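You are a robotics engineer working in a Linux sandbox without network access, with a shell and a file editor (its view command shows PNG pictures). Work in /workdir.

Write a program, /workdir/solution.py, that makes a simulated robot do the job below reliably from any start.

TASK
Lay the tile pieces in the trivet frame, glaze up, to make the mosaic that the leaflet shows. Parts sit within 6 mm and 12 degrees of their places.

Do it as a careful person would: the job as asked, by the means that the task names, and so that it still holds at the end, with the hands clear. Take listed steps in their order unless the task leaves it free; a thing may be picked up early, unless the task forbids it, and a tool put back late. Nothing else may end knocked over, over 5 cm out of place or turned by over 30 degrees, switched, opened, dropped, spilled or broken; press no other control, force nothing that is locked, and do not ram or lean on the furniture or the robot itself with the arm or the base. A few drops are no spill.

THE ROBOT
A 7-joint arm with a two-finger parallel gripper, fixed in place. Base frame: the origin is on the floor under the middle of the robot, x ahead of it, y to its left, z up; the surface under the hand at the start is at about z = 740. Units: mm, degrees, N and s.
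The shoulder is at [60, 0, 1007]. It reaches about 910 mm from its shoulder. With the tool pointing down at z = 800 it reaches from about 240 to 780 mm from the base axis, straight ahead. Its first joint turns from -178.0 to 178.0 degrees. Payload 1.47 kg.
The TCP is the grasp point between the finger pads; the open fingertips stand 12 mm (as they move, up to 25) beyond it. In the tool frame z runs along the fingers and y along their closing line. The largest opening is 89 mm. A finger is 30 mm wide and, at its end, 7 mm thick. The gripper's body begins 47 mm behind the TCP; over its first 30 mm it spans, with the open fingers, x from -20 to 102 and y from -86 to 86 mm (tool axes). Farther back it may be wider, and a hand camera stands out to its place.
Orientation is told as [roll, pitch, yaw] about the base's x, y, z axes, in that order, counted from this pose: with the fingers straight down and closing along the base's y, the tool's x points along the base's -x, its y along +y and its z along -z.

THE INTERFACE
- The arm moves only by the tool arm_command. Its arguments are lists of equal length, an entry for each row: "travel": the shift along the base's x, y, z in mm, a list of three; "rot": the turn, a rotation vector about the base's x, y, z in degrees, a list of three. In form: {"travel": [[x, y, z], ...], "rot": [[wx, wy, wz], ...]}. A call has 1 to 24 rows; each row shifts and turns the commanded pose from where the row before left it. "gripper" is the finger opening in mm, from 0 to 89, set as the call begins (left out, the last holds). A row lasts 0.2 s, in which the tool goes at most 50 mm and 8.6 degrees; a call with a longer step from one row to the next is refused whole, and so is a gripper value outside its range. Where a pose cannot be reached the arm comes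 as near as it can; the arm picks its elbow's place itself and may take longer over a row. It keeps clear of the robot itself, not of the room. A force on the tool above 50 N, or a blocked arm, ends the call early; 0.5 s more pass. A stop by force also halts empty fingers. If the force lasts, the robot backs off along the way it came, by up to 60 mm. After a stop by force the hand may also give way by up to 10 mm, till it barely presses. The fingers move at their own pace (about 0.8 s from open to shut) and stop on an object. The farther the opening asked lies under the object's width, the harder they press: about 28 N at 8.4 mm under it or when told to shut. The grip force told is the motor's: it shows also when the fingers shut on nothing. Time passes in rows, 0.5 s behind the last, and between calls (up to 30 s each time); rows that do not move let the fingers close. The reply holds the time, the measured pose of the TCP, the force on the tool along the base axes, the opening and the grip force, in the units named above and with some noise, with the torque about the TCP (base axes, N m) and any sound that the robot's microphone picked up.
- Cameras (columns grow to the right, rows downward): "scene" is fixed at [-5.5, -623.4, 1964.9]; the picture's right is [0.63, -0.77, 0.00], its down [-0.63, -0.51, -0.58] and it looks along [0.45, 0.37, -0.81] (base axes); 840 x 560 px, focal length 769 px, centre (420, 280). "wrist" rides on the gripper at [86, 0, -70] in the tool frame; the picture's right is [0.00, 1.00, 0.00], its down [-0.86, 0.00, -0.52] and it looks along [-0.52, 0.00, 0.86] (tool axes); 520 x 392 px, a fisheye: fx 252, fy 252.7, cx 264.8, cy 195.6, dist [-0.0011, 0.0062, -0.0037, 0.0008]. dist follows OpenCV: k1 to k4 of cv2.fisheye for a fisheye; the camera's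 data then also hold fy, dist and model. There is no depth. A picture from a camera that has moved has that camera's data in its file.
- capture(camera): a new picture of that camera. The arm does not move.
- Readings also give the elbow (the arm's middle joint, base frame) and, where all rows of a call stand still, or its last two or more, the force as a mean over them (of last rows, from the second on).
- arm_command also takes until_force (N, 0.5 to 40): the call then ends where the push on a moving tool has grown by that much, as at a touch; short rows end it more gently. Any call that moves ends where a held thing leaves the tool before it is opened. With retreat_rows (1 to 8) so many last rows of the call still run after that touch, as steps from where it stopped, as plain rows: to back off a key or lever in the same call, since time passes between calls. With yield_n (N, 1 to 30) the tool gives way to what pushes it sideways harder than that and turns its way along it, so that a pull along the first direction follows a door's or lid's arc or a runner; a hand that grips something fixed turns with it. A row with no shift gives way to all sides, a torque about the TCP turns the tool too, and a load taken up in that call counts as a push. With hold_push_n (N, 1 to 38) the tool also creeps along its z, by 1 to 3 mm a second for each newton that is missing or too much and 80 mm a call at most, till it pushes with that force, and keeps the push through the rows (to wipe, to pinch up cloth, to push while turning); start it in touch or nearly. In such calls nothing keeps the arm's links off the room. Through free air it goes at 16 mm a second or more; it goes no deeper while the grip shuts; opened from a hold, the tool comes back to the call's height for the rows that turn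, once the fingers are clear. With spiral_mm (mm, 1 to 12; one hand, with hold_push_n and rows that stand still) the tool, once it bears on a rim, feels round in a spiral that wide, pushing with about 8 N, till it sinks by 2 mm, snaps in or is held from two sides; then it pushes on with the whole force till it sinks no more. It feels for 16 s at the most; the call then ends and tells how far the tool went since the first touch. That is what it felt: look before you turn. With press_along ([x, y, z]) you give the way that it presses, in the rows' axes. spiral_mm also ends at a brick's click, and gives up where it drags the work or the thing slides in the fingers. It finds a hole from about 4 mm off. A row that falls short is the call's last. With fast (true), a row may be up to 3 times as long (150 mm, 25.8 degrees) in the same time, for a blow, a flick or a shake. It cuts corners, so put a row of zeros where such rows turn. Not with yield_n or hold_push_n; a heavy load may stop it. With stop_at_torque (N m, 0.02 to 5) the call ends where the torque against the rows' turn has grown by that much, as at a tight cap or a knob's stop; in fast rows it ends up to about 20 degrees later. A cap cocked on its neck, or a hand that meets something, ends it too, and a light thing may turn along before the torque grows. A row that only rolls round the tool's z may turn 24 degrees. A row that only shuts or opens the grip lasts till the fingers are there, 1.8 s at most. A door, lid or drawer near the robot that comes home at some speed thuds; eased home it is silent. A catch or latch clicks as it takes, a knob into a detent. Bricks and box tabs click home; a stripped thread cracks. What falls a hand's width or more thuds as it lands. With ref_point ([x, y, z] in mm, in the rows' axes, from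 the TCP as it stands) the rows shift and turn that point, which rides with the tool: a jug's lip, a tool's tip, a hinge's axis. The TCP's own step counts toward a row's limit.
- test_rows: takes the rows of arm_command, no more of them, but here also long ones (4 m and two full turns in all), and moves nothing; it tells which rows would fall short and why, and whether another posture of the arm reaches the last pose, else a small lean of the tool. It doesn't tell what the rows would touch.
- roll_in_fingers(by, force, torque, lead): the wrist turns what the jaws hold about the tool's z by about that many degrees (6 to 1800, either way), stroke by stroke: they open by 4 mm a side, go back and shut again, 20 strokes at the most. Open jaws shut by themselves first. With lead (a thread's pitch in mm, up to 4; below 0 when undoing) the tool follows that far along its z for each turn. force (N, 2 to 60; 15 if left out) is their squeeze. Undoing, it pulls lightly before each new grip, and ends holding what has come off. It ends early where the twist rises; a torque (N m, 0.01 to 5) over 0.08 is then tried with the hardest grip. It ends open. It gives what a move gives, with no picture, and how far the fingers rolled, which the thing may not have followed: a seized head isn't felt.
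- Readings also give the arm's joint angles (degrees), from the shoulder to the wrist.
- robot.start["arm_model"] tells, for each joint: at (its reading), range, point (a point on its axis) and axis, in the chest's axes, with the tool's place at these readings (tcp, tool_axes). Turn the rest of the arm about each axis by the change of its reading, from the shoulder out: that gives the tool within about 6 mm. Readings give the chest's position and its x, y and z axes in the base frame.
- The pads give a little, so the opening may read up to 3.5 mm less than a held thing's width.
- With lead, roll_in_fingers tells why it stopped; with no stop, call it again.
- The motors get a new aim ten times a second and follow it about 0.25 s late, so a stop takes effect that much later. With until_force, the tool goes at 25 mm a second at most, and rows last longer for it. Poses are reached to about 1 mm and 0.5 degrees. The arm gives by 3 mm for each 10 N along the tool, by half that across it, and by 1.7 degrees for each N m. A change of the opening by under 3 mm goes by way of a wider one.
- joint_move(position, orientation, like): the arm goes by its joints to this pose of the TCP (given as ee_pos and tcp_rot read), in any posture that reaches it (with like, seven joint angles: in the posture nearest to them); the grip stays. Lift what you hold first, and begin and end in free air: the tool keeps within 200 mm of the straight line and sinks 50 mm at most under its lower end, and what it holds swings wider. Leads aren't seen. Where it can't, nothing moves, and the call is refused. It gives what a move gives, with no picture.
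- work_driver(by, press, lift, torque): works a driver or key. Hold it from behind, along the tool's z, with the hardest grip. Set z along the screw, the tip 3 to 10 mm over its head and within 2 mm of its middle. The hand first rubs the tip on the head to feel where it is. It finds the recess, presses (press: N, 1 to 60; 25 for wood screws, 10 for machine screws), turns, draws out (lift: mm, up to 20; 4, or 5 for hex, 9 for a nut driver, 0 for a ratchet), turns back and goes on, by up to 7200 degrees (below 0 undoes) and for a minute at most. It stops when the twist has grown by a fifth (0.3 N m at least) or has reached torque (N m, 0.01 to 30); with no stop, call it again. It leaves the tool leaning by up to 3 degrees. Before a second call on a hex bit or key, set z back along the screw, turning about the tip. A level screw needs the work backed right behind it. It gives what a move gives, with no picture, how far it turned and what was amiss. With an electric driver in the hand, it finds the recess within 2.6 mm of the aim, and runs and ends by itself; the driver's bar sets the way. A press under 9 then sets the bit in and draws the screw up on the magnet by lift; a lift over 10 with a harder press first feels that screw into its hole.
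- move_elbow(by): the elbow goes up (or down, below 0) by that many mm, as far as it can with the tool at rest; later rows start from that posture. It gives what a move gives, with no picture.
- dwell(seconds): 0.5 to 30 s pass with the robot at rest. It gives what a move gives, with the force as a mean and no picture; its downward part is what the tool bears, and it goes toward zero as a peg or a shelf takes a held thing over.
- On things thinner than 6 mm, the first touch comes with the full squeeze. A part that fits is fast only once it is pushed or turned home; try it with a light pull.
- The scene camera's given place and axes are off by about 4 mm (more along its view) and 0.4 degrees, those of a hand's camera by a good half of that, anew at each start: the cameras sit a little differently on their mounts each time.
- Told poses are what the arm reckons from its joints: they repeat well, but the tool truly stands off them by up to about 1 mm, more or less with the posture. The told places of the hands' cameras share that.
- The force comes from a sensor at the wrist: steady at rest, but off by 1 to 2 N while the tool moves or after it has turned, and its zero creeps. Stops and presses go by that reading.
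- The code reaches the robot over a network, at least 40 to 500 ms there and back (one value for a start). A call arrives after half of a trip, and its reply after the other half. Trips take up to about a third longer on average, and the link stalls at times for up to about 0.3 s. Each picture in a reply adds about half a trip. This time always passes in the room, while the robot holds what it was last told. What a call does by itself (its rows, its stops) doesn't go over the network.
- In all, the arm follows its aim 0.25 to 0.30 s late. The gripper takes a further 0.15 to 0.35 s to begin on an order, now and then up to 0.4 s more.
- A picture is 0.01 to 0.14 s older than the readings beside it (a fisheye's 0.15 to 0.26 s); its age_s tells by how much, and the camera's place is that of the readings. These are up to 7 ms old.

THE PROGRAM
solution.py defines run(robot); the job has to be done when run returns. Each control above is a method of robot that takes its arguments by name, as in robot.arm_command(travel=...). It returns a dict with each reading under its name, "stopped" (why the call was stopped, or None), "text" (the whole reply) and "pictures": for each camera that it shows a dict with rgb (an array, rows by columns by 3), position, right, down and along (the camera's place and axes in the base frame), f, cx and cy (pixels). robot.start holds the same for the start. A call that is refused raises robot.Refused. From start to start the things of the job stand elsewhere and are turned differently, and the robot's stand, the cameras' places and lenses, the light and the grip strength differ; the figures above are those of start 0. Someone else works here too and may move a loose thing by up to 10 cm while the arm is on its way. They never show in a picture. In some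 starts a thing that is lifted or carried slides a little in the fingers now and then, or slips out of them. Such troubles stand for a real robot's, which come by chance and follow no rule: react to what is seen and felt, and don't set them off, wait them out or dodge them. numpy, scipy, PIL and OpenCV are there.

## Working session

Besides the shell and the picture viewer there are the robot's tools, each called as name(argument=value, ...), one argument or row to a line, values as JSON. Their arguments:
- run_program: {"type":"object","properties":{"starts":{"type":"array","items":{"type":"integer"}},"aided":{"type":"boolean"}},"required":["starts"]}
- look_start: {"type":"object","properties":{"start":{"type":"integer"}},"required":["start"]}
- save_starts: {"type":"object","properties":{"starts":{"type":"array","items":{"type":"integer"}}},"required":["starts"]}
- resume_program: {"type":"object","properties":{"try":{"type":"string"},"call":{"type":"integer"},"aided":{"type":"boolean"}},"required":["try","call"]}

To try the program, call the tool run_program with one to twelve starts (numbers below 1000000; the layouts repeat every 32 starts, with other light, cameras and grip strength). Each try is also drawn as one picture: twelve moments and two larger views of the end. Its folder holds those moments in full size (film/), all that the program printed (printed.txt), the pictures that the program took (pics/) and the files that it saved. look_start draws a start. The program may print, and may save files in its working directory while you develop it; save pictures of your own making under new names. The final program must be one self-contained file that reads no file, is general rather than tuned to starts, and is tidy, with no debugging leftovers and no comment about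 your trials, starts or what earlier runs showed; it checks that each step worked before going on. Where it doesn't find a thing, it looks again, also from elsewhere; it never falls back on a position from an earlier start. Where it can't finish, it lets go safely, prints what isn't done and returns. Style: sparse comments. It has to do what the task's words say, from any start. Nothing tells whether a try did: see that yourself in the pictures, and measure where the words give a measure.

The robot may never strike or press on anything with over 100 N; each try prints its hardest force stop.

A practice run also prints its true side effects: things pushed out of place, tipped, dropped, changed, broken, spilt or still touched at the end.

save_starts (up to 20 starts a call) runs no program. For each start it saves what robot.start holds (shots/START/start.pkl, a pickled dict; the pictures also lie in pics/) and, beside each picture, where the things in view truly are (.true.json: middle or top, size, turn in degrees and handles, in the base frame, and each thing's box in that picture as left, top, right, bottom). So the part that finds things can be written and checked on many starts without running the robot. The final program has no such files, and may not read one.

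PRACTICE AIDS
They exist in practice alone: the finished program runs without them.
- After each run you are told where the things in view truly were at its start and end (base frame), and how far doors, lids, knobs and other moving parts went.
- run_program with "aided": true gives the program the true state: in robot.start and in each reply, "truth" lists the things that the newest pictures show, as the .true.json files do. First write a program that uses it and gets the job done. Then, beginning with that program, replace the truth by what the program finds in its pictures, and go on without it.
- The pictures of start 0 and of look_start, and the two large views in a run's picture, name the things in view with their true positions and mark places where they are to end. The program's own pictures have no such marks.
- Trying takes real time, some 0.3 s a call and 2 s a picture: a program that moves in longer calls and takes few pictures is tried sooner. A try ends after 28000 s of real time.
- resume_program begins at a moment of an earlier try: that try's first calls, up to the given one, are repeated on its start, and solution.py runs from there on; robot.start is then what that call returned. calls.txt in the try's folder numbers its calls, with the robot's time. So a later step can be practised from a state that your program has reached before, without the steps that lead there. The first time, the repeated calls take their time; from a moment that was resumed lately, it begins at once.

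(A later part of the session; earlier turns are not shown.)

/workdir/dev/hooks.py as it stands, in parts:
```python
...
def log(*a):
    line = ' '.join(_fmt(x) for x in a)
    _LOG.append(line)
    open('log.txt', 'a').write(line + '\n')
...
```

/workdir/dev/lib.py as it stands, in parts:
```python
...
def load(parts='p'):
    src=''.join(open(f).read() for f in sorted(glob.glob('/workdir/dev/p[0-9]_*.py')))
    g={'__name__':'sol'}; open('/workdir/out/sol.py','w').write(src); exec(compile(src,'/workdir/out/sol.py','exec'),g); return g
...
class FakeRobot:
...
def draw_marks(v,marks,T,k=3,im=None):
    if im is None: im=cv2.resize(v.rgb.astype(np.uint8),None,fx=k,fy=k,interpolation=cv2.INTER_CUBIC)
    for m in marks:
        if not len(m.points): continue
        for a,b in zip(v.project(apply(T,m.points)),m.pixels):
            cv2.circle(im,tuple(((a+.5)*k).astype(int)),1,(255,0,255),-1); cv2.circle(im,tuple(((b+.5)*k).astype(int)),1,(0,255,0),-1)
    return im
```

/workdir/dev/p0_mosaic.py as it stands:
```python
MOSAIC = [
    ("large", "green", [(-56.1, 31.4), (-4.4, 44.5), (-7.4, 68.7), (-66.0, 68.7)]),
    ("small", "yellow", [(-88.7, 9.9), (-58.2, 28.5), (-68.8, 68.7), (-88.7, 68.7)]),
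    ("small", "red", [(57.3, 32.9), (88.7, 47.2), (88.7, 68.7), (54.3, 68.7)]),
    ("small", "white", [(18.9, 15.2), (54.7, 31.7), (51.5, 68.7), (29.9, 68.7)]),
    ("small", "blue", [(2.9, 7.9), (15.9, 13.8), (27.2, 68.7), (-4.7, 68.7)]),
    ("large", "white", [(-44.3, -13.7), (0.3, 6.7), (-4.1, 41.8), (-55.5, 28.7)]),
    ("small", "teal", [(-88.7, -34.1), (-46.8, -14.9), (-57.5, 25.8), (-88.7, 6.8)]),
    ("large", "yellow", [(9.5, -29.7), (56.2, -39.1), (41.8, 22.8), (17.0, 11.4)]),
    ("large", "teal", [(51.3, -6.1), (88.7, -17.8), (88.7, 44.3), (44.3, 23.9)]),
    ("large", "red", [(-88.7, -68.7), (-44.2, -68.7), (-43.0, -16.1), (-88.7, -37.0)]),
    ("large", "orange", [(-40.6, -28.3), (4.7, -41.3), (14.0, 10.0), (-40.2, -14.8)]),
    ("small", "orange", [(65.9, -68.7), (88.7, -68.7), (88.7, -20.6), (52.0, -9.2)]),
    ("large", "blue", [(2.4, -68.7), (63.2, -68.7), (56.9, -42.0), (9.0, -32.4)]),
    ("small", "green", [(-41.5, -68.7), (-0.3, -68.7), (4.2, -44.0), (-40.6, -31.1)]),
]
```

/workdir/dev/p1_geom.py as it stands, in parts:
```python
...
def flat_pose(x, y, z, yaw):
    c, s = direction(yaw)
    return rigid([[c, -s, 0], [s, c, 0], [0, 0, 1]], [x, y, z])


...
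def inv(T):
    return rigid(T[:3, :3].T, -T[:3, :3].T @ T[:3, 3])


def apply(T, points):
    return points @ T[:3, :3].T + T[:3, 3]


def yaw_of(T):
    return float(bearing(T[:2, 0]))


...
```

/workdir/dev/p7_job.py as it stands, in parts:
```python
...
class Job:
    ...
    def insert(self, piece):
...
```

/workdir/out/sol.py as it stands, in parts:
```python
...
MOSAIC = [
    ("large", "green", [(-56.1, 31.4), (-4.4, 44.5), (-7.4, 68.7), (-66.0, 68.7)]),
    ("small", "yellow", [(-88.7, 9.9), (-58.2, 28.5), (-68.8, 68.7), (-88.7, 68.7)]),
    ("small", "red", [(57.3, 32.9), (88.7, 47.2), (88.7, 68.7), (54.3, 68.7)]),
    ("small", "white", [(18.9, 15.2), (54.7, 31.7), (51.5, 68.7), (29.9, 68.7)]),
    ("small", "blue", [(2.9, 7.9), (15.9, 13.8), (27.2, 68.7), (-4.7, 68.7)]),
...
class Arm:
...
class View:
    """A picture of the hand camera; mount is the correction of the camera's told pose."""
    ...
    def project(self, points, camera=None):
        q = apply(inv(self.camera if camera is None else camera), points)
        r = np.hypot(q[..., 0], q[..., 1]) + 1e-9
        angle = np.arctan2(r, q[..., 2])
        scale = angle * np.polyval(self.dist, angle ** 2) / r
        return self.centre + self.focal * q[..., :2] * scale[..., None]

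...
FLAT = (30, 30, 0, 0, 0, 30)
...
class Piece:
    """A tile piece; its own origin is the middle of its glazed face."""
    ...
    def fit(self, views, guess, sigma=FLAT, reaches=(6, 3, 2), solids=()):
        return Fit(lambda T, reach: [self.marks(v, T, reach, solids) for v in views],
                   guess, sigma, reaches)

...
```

View /workdir/runs/008_start9/film.png

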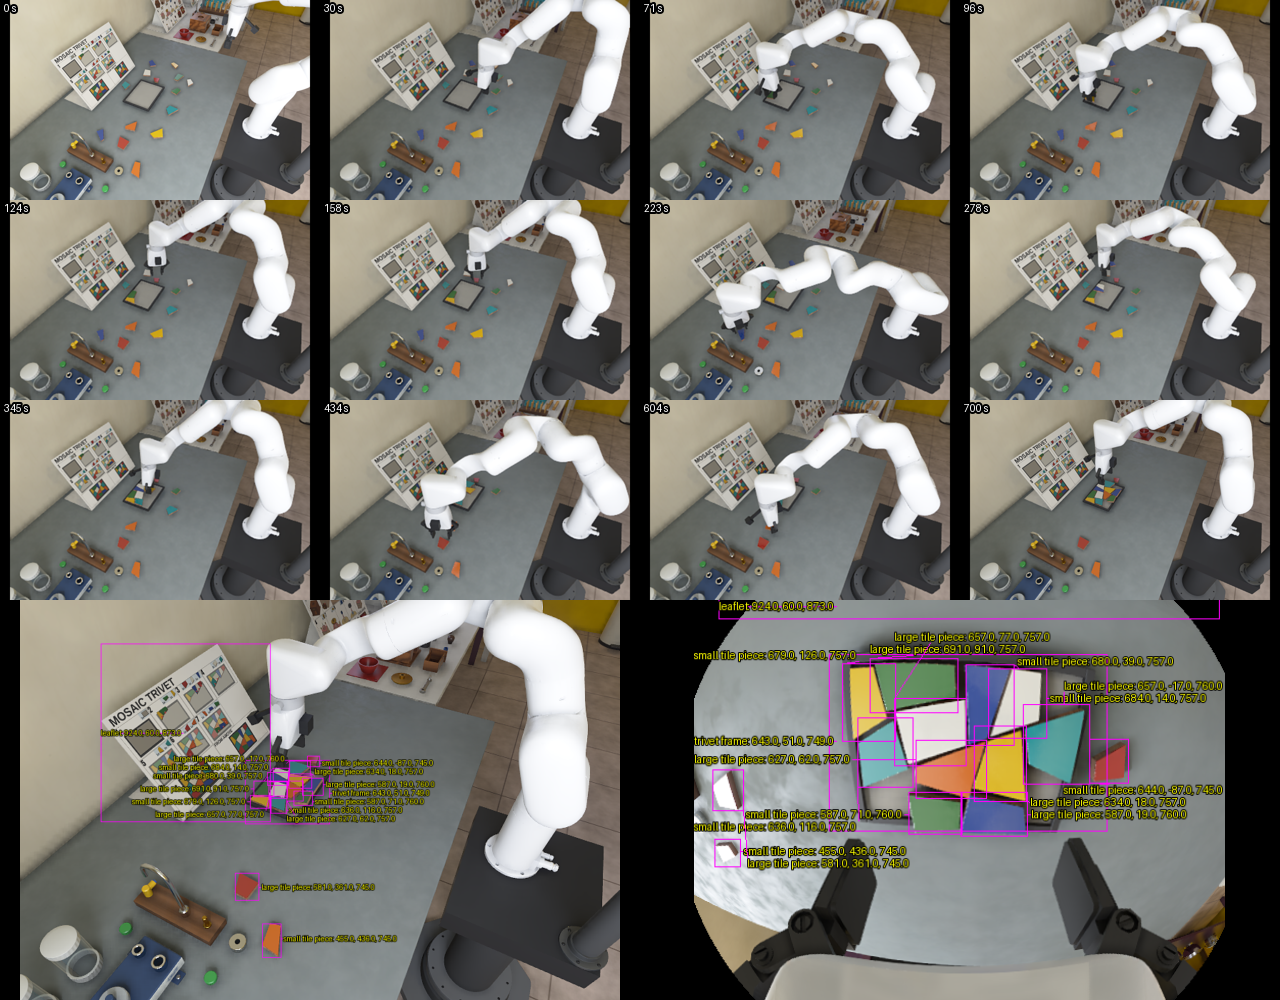

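```bash
cd /workdir; cat >> dev/lib.py <<'E'
class Run:
    def __init__(s,folder):
        s.folder=glob.glob(f'/workdir/runs/{folder}*')[0]; s.d=pickle.load(open(s.folder+'/log.pkl','rb')); s.arm=Arm(FakeRobot(s.d['start'])); s.log=s.d['log']
    def view(s,k):
        n,p,st,mount,truth=s.d['views'][k][:5]; v=View(p,mount,s.arm.camera_to_tool,st['grip_width']); v.state=st; v.truth=truth; v.line=s.log[n] if n<len(s.log) else ''; return v
    def __len__(s): return len(s.d['views'])
def sheet(ims,cols,path='/workdir/out/a.png',labels=None):
    ims=[np.ascontiguousarray(i.astype(np.uint8)) for i in ims]
    for i,l in zip(ims,labels or []): cv2.putText(i,str(l),(4,16),0,.55,(255,255,0),1)
    while len(ims)%cols: ims.append(np.zeros_like(ims[0]))
    cv2.imwrite(path,np.vstack([np.hstack(ims[i:i+cols]) for i in range(0,len(ims),cols)])[...,::-1])
P={p.name[:-6]:p for p in [Piece(*m) for m in MOSAIC]}
E
grep -n -A1 '#view' runs/008_start9/log.txt | grep -v '^--' | cut -c1-50 | awk '/#view/{v=$NF;next}{print v,$2,$3}' | tr '\n' ';' | cut -c1-2500; python - <<'E'
import sys; sys.path.insert(0,'dev'); from lib import *
r=Run('008'); ks=[9,10,12,13,19,20,int(32)+0,33,34]
sheet([r.view(k).rgb for k in ks],3,labels=ks)
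print(r.view(10).truth)
E
```

```text
5 738.94 [0.20;8 0.85 [642.26;9 hover [534.71;10 held 0.89;11 held 0.95;12 held 0.95;13 frame 0.82;14 hover [596.73;15 held 1.00;16 held 1.00;17 held 0.88;18 frame 0.92;19 hover [640.44;20 held 1.00;22 hover [640.65;23 held 1.00;25 hover [640.41;26 held 1.00;28 hover [640.67;29 held 1.00;30 hover [454.74;31 held 1.00;32 held 1.00;33 held 0.94;34 frame 0.77;35 hover [702.55;37 hover [700.98;39 hover [693.48;40 held 0.90;41 held 0.90;42 held 1.00;43 frame 0.85;44 hover [729.56;45 held 0.86;46 held 0.82;47 held 0.83;48 frame 0.83;49 hover [775.65;50 hover [770.64;51 held 1.00;52 held 1.00;53 held 1.00;54 frame 0.88;55 hover [451.92;56 held 0.74;57 held 0.65;58 held 0.83;59 frame 0.89;60 hover [464.75;61 held 0.71;62 held 0.96;63 held 1.00;64 frame 0.93;65 hover [572.75;67 hover [573.39;69 hover [573.08;71 hover [573.38;73 hover [573.76;75 hover [573.03;77 hover [573.22;79 hover [573.42;81 hover [573.27;83 hover [573.54;85 hover [573.30;87 hover [573.10;89 hover [573.25;91 hover [573.32;93 hover [573.29;95 hover [572.90;97 hover [573.32;99 hover [573.42;101 hover [573.27;103 hover [573.53;104 hover [593.02;105 held 1.00;107 hover [583.94;108 held 1.00;109 held 0.90;110 held 0.95;111 frame 0.94;112 TROUBLE no;113 TROUBLE no;114 TROUBLE no;115 hover [740.53;116 held 1.00;117 held 1.00;118 held 1.00;119 frame 0.91;120 hover [498.69;121 held 0.94;122 held 0.78;123 held 0.70;124 frame 0.83;
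[{'name': 'trivet frame', 'centre': [643.0, 51.0, 749.0], 'size': [196.0, 156.0, 17.0], 'yaw': -89.0, 'tilt': 0, 'foot_top_z': [740.0, 757.0]}, {'name': 'small tile piece', 'centre': [645.0, -87.0, 745.0], 'size': [35.0, 35.0, 10.0], 'yaw': 103.0, 'tilt': 0, 'foot_top_z': [740.0, 750.0]}, {'name': 'small tile piece', 'centre': [458.0, -155.0, 745.0], 'size': [36.0, 53.0, 10.0], 'yaw': -140.0, 'tilt': 0, 'foot_top_z': [740.0, 750.0]}, {'name': 'small tile piece', 'centre': [600.0, -271.0, 745.0], 'size': [30.0, 58.0, 10.0], 'yaw': -127.0, 'tilt': 0, 'foot_top_z': [740.0, 750.0]}, {'name': 'small tile piece', 'centre': [686.0, 369.0, 745.0], 'size': [32.0, 60.0, 10.0], 'yaw': -129.0, 'tilt': 0, 'foot_top_z': [740.0, 750.0]}, {'name': 'small tile piece', 'centre': [501.0, -57.0, 745.0], 'size': [45.0, 37.0, 10.0], 'yaw': -102.0, 'tilt': 0, 'foot_top_z': [740.0, 750.0]}, {'name': 'small tile piece', 'centre': [455.0, 436.0, 745.0], 'size': [37.0, 60.0, 10.0], 'yaw': 13.0, 'tilt': 0, 'foot_top_z': [740.0, 750.0]}, {'name': 'small tile piece', 'centre': [777.0, 31.0, 745.0], 'size': [42.0, 60.0, 10.0], 'yaw': -119.0, 'tilt': 0, 'foot_top_z': [740.0, 750.0]}, {'name': 'large tile piece', 'centre': [592.0, 264.0, 745.0], 'size': [55.0, 51.0, 10.0], 'yaw': -151.0, 'tilt': 0, 'foot_top_z': [740.0, 750.0]}, {'name': 'large tile piece', 'centre': [539.0, -172.0, 745.0], 'size': [61.0, 37.0, 10.0], 'yaw': 74.0, 'tilt': 0, 'foot_top_z': [740.0, 750.0]}, {'name': 'large tile piece', 'centre': [746.0, -220.0, 745.0], 'size': [61.0, 36.0, 10.0], 'yaw': -39.0, 'tilt': 0, 'foot_top_z': [740.0, 750.0]}, {'name': 'large tile piece', 'centre': [462.0, 247.0, 745.0], 'size': [47.0, 62.0, 10.0], 'yaw': -50.0, 'tilt': 0, 'foot_top_z': [740.0, 750.0]}, {'name': 'large tile piece', 'centre': [581.0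, 361.0, 745.0], 'size': [45.0, 53.0, 10.0], 'yaw': -92.0, 'tilt': 0, 'foot_top_z': [740.0, 750.0]}, {'name': 'large tile piece', 'centre': [468.0, 83.0, 745.0], 'size': [45.0, 63.0, 10.0], 'yaw': 152.0, 'tilt': 0, 'foot_top_z': [740.0, 750.0]}, {'name': 'large tile piece', 'centre': [721.0, -122.0, 745.0], 'size': [56.0, 56.0, 10.0], 'yaw': -87.0, 'tilt': 0, 'foot_top_z': [740.0, 750.0]}]
```

View /workdir/out/a.png

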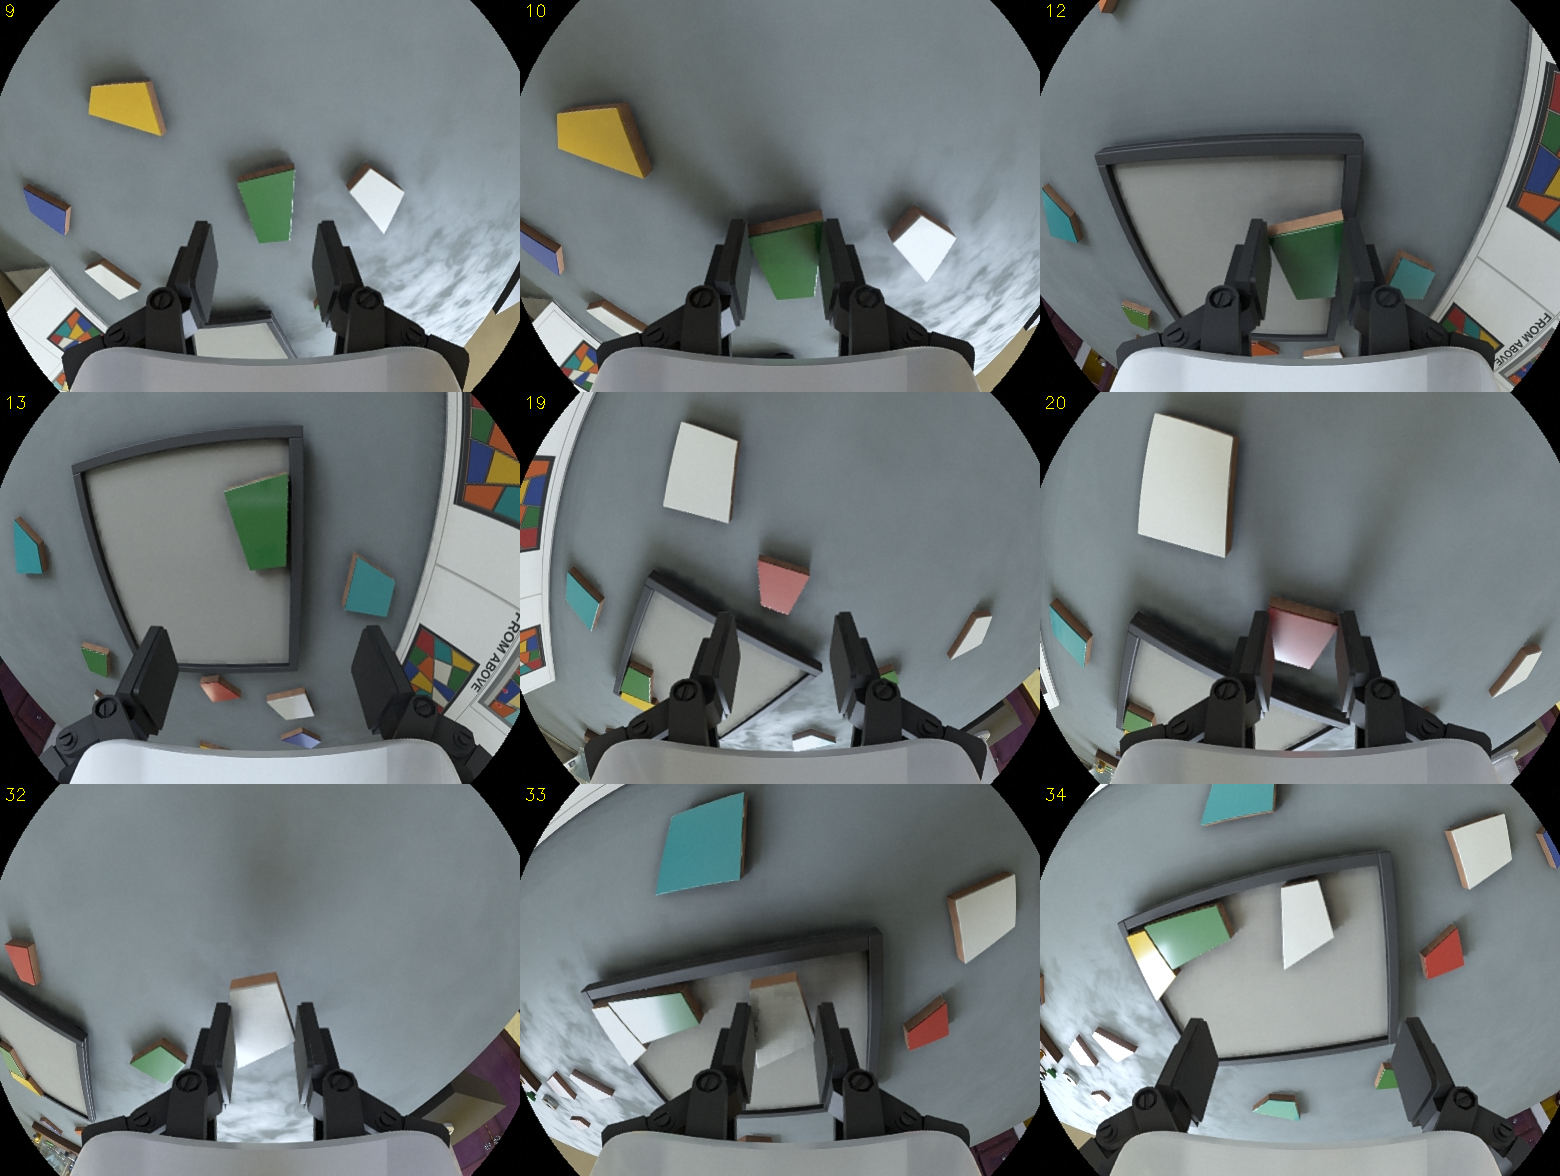

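```bash
cd /workdir; cat >> dev/lib.py <<'E'
def truth_pose(v,piece,near=None):
    """truth entry of this piece (by size) in the view's truth list"""
    size=piece.outline.max(0)-piece.outline.min(0); b=(piece.outline.min(0)+piece.outline.max(0))/2
    c=[t for t in v.truth or [] if 'tile' in t['name'] and t['name'][:5]==piece.name[:5]]
    c=[t for t in c if np.abs(np.array(t['size'][:2])-size).max()<1.4]
    if not c: return None
    t=min(c,key=lambda t:np.abs(np.array(t['size'][:2])-size).sum())
    return flat_pose(*t['centre'][:2],t['centre'][2]+5,t['yaw'])@flat_pose(-b[0],-b[1],0,0)
def crop(v,piece,T,marks=(),k=4,half=62):
    im=draw_marks(v,marks,T,k); c=((v.project(T[:3,3][None])[0])*k).astype(int)
    im=cv2.copyMakeBorder(im,half*k,half*k,half*k,half*k,0)
    return im[c[1]:c[1]+2*half*k,c[0]:c[0]+2*half*k]
E
python - <<'E'
import sys; sys.path.insert(0,'dev'); from lib import *
r=Run('008'); ims=[];L=[]
for k,n in ((9,'large green'),(10,'large green'),(12,'large green'),(35,'small blue'),(36,'small blue'),(45,'large white'),(57,'large yellow'),(61,'large teal'),(123,'small green')):
    v=r.view(k); p=P[n]; T=truth_pose(v,p); f=p.fit([v],T,FLAT,(3,2,2)); print(k,n,f.score,f.cost,(f.pose-T)[:3,3].round(1),T[:3,3].round(1))
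    ims.append(crop(v,p,f.pose,f.marks)); L.append(k)
sheet(ims,3,labels=L)
E
```

```text
9 large green 0.65625 18.28892682545882 [0.3 0.6 0. ] [ 534.8 -171.4  750. ]
10 large green 0.8421052631578947 4.822476972555606 [-1.3 -0.1  0. ] [ 535.8 -171.4  750. ]
12 large green 0.9473684210526315 3.120107211107694 [ 0.3 -0.7  0. ] [695.2  86.4 776. ]
35 small blue 1.0 3.2788356347182135 [-0.3  0.   0. ] [691.  366.3 750. ]
36 small blue 1.0 2.0009069592133697 [-0.8 -0.3  0. ] [689.9 363.2 750. ]
45 large white 0.7916666666666666 8.498779120830061 [-1.1  0.3  0. ] [ 723.9 -121.6  751. ]
57 large yellow 0.6956521739130435 11.332562975153575 [-0.5 -0.2  0. ] [459.6 245.4 780. ]
61 large teal 0.76 9.612528785341377 [-1.  -0.8  0. ] [465.   84.8 750. ]
123 small green 0.9411764705882353 4.690228342335937 [-0.8 -0.6  0. ] [591.3  73.3 777. ]
```

View /workdir/out/a.png

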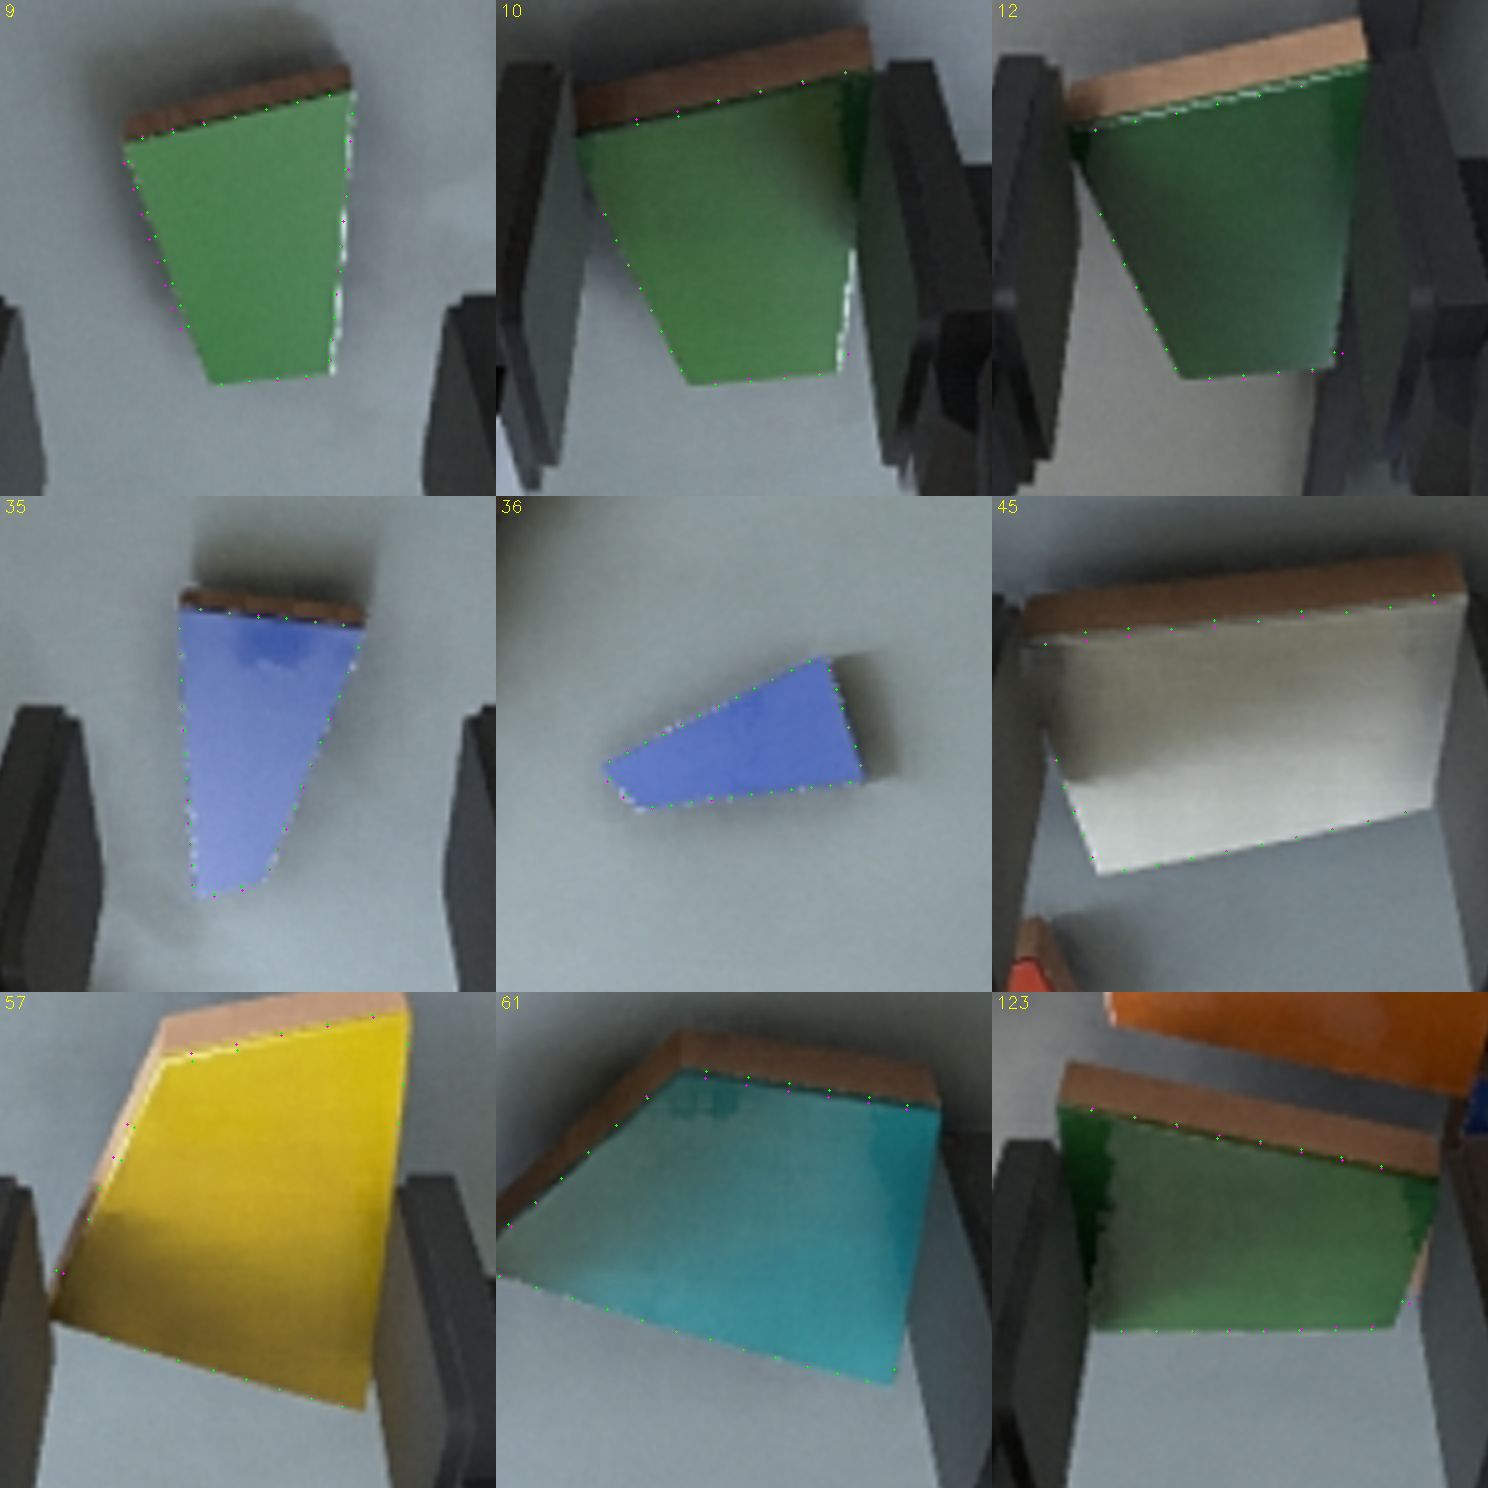

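```bash
cd /workdir; python - <<'E'
import sys; sys.path.insert(0,'dev'); from lib import *
np.set_printoptions(precision=1,suppress=True)
r=Run('008')
p=P['large green']
for k in range(9,15):
    v=r.view(k); T=truth_pose(v,p); 
    f=p.fit([v],T,FLAT,(3,2,2))
    print(k,T[:3,3],yaw_of(T),'in tool',(inv(v.tool)@T)[:3,3],(inv(v.tool)@f.pose)[:3,3],v.tool[:3,3],v.state['ee_pos'])
print(p.place[:2,3], apply(r.d['frame'],p.place[:3,3]))
for k in range(35,40):
    v=r.view(k); T=truth_pose(v,P['small blue']); print(k,T[:3,3],yaw_of(T),(inv(v.tool)@T)[:3,3],v.state['grip_width'],v.state['joint angles'])
E
grep -n -i 'stop\|short' runs/008_start9/calls.txt | head; sed -n 28,46p runs/008_start9/calls.txt | cut -c1-260
```

```text
9 [ 534.8 -171.4  750. ] 74.0 in tool [-11.9   2.9  69.4] [-12.5   2.8  69.4] [ 534.2 -183.6  819.4] [534.4, -184.2, 819.5]
10 [ 535.8 -171.4  750. ] 74.0 in tool [-15.7   2.   20. ] [-15.3   3.3  20. ] [ 533.6 -187.1  770. ] [533.8, -187.5, 770.1]
11 [ 535.8 -171.4  779. ] 74.0 in tool [-15.7   2.4  20.6] [-15.6   3.2  20.6] [ 534.  -187.3  799.6] [534.0, -187.6, 799.5]
12 [695.2  86.4 776. ] -89.0 in tool [-15.5   3.4  19.9] [-16.3   3.7  19.9] [691.4 102.  795.8] [691.0, 102.3, 795.8]
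13 [694.2  91.3 762. ] -91.0 in tool [40.9 -1.4 71.9] [40.7 -1.3 71.9] [695.1  50.3 833.9] [694.6, 50.8, 833.9]
14 [694.2  91.3 762. ] -91.0 in tool [-136.8 -348.4   56.4] [-138.3 -347.3   56.4] [ 596.3 -269.7  820.2] [596.7, -269.4, 820.3]
[-35.5  53.3] [695.   86.3 762.1]
35 [691.  366.3 750. ] -129.0 [-27.7  -4.5  66.8] 44.8 [32.3, 65.0, -2.0, 41.8, -7.6, 68.9, 65.7]
36 [689.9 363.2 750. ] -131.0 [  6.    0.5 156.3] 88.8 [20.2, 33.9, 12.5, 87.1, -9.8, 44.1, 5.4]
37 [689.9 363.2 750. ] -131.0 [-28.   -5.1  67.3] 44.0 [32.5, 63.2, -2.8, 44.9, -7.1, 67.7, 67.6]
38 [689.8 360.  750. ] -133.0 [  5.1   1.9 156.7] 88.3 [23.1, 44.2, 11.3, 66.2, -9.2, 62.3, 4.4]
39 [689.8 360.  750. ] -133.0 [-13.8  -5.2  69.9] 44.3 [30.8, 65.4, -1.3, 40.0, -3.1, 72.4, 66.4]
28 53.0 s arm_command
29 53.1 s capture
30 54.9 s arm_command
31 55.0 s capture
32 60.4 s arm_command
33 61.2 s arm_command
34 62.4 s arm_command
35 62.5 s capture
36 63.7 s arm_command
37 64.7 s arm_command
38 65.7 s arm_command
39 66.6 s arm_command
40 69.2 s arm_command
41 71.2 s arm_command
42 72.4 s arm_command
43 74.0 s arm_command
44 74.0 s capture
45 78.3 s arm_command
46 78.3 s capture
```

```bash
cd /workdir; cat dev/shape.py dev/gen_mosaic.py; grep -v '#view' runs/008_start9/log.txt | tail -42 | cut -c1-250 | grep -v doubt; python - <<'E'
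import sys; sys.path.insert(0,'dev'); from lib import *
r=Run('008'); ks=[0,1,2,3,4,5]
sheet([r.view(k).rgb for k in ks],3,labels=ks)
E
```

```text
import pickle,cv2,numpy as np,sys,json
sys.path.insert(0,'dev'); from cam import *
cuts=np.load('out/cuts.npy').tolist()+[[(-90,-70),(90,-70)],[(90,-70),(90,70)],[(90,70),(-90,70)],[(-90,70),(-90,-70)]]
B,Rr,T,Lf=13,14,15,16
# ccw edge lists, in the truth's order
tiles={'red s':[0,Rr,T,4],'white s':[0,4,T,3],'yellow s':[5,1,T,Lf],'blue s':[0,3,T,2],'green s':[B,8,10,7],'orange s':[B,Rr,12,9],'teal s':[0,1,5,Lf],
'orange l':[10,8,0,7],'green l':[6,2,T,1],'blue l':[B,9,11,8],'yellow l':[11,9,0,8],'red l':[B,7,0,Lf],'teal l':[12,Rr,0,9],'white l':[0,2,6,1]}
def line(c):
    a,b=np.array(c,float); t=(b-a)/np.linalg.norm(b-a); n=np.array([-t[1],t[0]]); return np.array([*n,-n@a])
def poly(cuts,e,g,gw):
    ls=[line(cuts[k]) for k in e]
    def V(ls):
        v=np.array([np.cross(ls[k-1],ls[k]) for k in range(4)]); return v[:,:2]/v[:,2:]
    c=V(ls).mean(0); ls=[l*np.sign(l@[*c,1])-[0,0,g/2 if k<13 else gw] for l,k in zip(ls,e)]
    return V(ls)
if __name__=='__main__':
    tr=[t['size'][:2] for t in json.load(open('shots/0/pics/000_scene.true.json'))['things'] if 'tile' in t['name']]
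    for (n,e),t in zip(tiles.items(),tr):
        p=poly(cuts,e,3,1.5); print(n,np.ptp(p,axis=0).round(1),t)
import sys; sys.path.insert(0,'dev')
from shape import *
order=['green l','yellow s','red s','white s','blue s','white l','teal s','yellow l','teal l','red l','orange l','orange s','blue l','green s']
def text(cuts,g,gw):
    o='MOSAIC = [\n'
    for n in order:
        p=poly(cuts,tiles[n],g,gw); c,s=n.split()
        o+='    ("%s", "%s", [%s]),\n'%({'l':'large','s':'small'}[s],c,', '.join('(%.1f, %.1f)'%tuple(v) for v in p))
    return o+']\n'
if __name__=='__main__': open('dev/p0_mosaic.py','w').write(text(cuts,2.7,1.35))
  grip 0.11 27.70 [-0.08 -0.17 0.42 -0.01 0.00] [0.20 -0.10 0.80]
  held 1.00 21 0.97 [0.02 0.14 -0.00] 0.06 free 1.00 0.53 [0.29 -0.16 0.27] 1.01
  TROUBLE it is not seen in the fingers
large orange piece
  hover [583.94 268.28 769.53 54.14 0.00] 42.56 True fit 1.00 True [0.88 0.28]
  grip 0.34 27.30 [0.26 0.09 -0.03 -0.26 0.10] [-0.20 0.10 0.10]
  held 1.00 21 3.03 [0.54 0.31 0.00] -0.31 free 0.95 1.86 [-0.50 -0.60 -1.07] 1.00
  held 0.90 20 3.93 [-0.03 0.15 -0.00] 0.40 free 0.90 2.92 [-0.86 -1.00 -1.79] 1.66
  held 0.95 21 1.99 [0.79 -0.83 0.00] -0.27 free 1.00 0.47 [-0.31 0.87 1.22] 1.03
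  frame 0.83 209 [0.57 0.36] -0.11 0.06
  down [0.50 -0.50] -0.50 lift 5.40 None [0.04 0.23 5.11] [-0.20 0.30 -0.70] [-0.05 -0.03 -0.01]
  frame 0.94 322 [-0.65 -0.09] -0.18 0.06
  laid 1.00 [0.77 0.69] 0.89 t 625.90
small orange piece
  TROUBLE no way to grip it
small orange piece
  TROUBLE no way to grip it
small orange piece
  TROUBLE no way to grip it
small orange piece
  TROUBLE no way to grip it
large blue piece
  hover [740.53 -219.45 767.11 63.96 0.00] 59.08 True fit 1.00 True [1.33 0.05]
  grip 0.02 27.60 [-0.20 0.34 -0.01 0.30 0.10] [-0.40 -0.30 0.20]
  held 1.00 26 2.65 [1.02 -0.29 0.00] 0.28 free 1.00 0.21 [1.24 1.40 2.23] 0.93
  held 1.00 26 3.26 [0.07 0.01 0.00] 0.00 free 1.00 0.28 [1.62 1.89 2.95] 1.66
  held 1.00 26 1.17 [0.02 -0.03 -0.00] -0.19 free 1.00 0.63 [-0.17 -0.03 -0.18] 0.82
  frame 0.80 255 [0.58 -0.24] 0.27 0.00
  down [0.75 -0.25] 0.00 lift 9.00 None [0.26 -0.37 9.30] [0.00 0.80 1.40] [0.02 0.00 -0.01]
  frame 0.91 212 [0.00 0.17] -0.17 0.03
  laid 0.55 [-2.51 -4.85] 1.14 t 673.30
small green piece
  hover [498.69 -56.82 769.25 -12.15 0.00] 45.06 True fit 0.86 True [1.09 0.20]
  grip -0.26 27.10 [-0.67 0.52 0.35 0.15 -0.10] [0.40 0.40 0.60]
  held 0.94 17 2.96 [0.11 -0.31 -0.00] -1.41 free 1.00 1.92 [-0.50 -0.44 -0.28] 2.18
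  held 0.78 23 8.11 [-0.07 2.89 0.00] 1.51 free 0.68 10.18 [-0.35 -1.72 0.25] 2.47
  held 0.70 23 10.63 [-0.01 -0.43 0.00] -0.05 free 0.68 10.41 [-0.24 -2.71 0.12] 2.66
  frame 0.79 307 [-0.04 -0.27] 0.30 0.06
  down [-0.50 0.25] 0.00 lift 9.00 stopped in row 3: the force on the tool changed by as much as was asked; the commanded pose now lies on the row's line, as far along as the tool got [0.25 0.14 12.01] [-0.30 0.00 0.90] [0.00 0.01 0.01]
  frame 0.83 264 [0.13 0.19] 0.09 0.04
  laid 0.71 [-1.29 -5.97] 10.89 t 698.60
```

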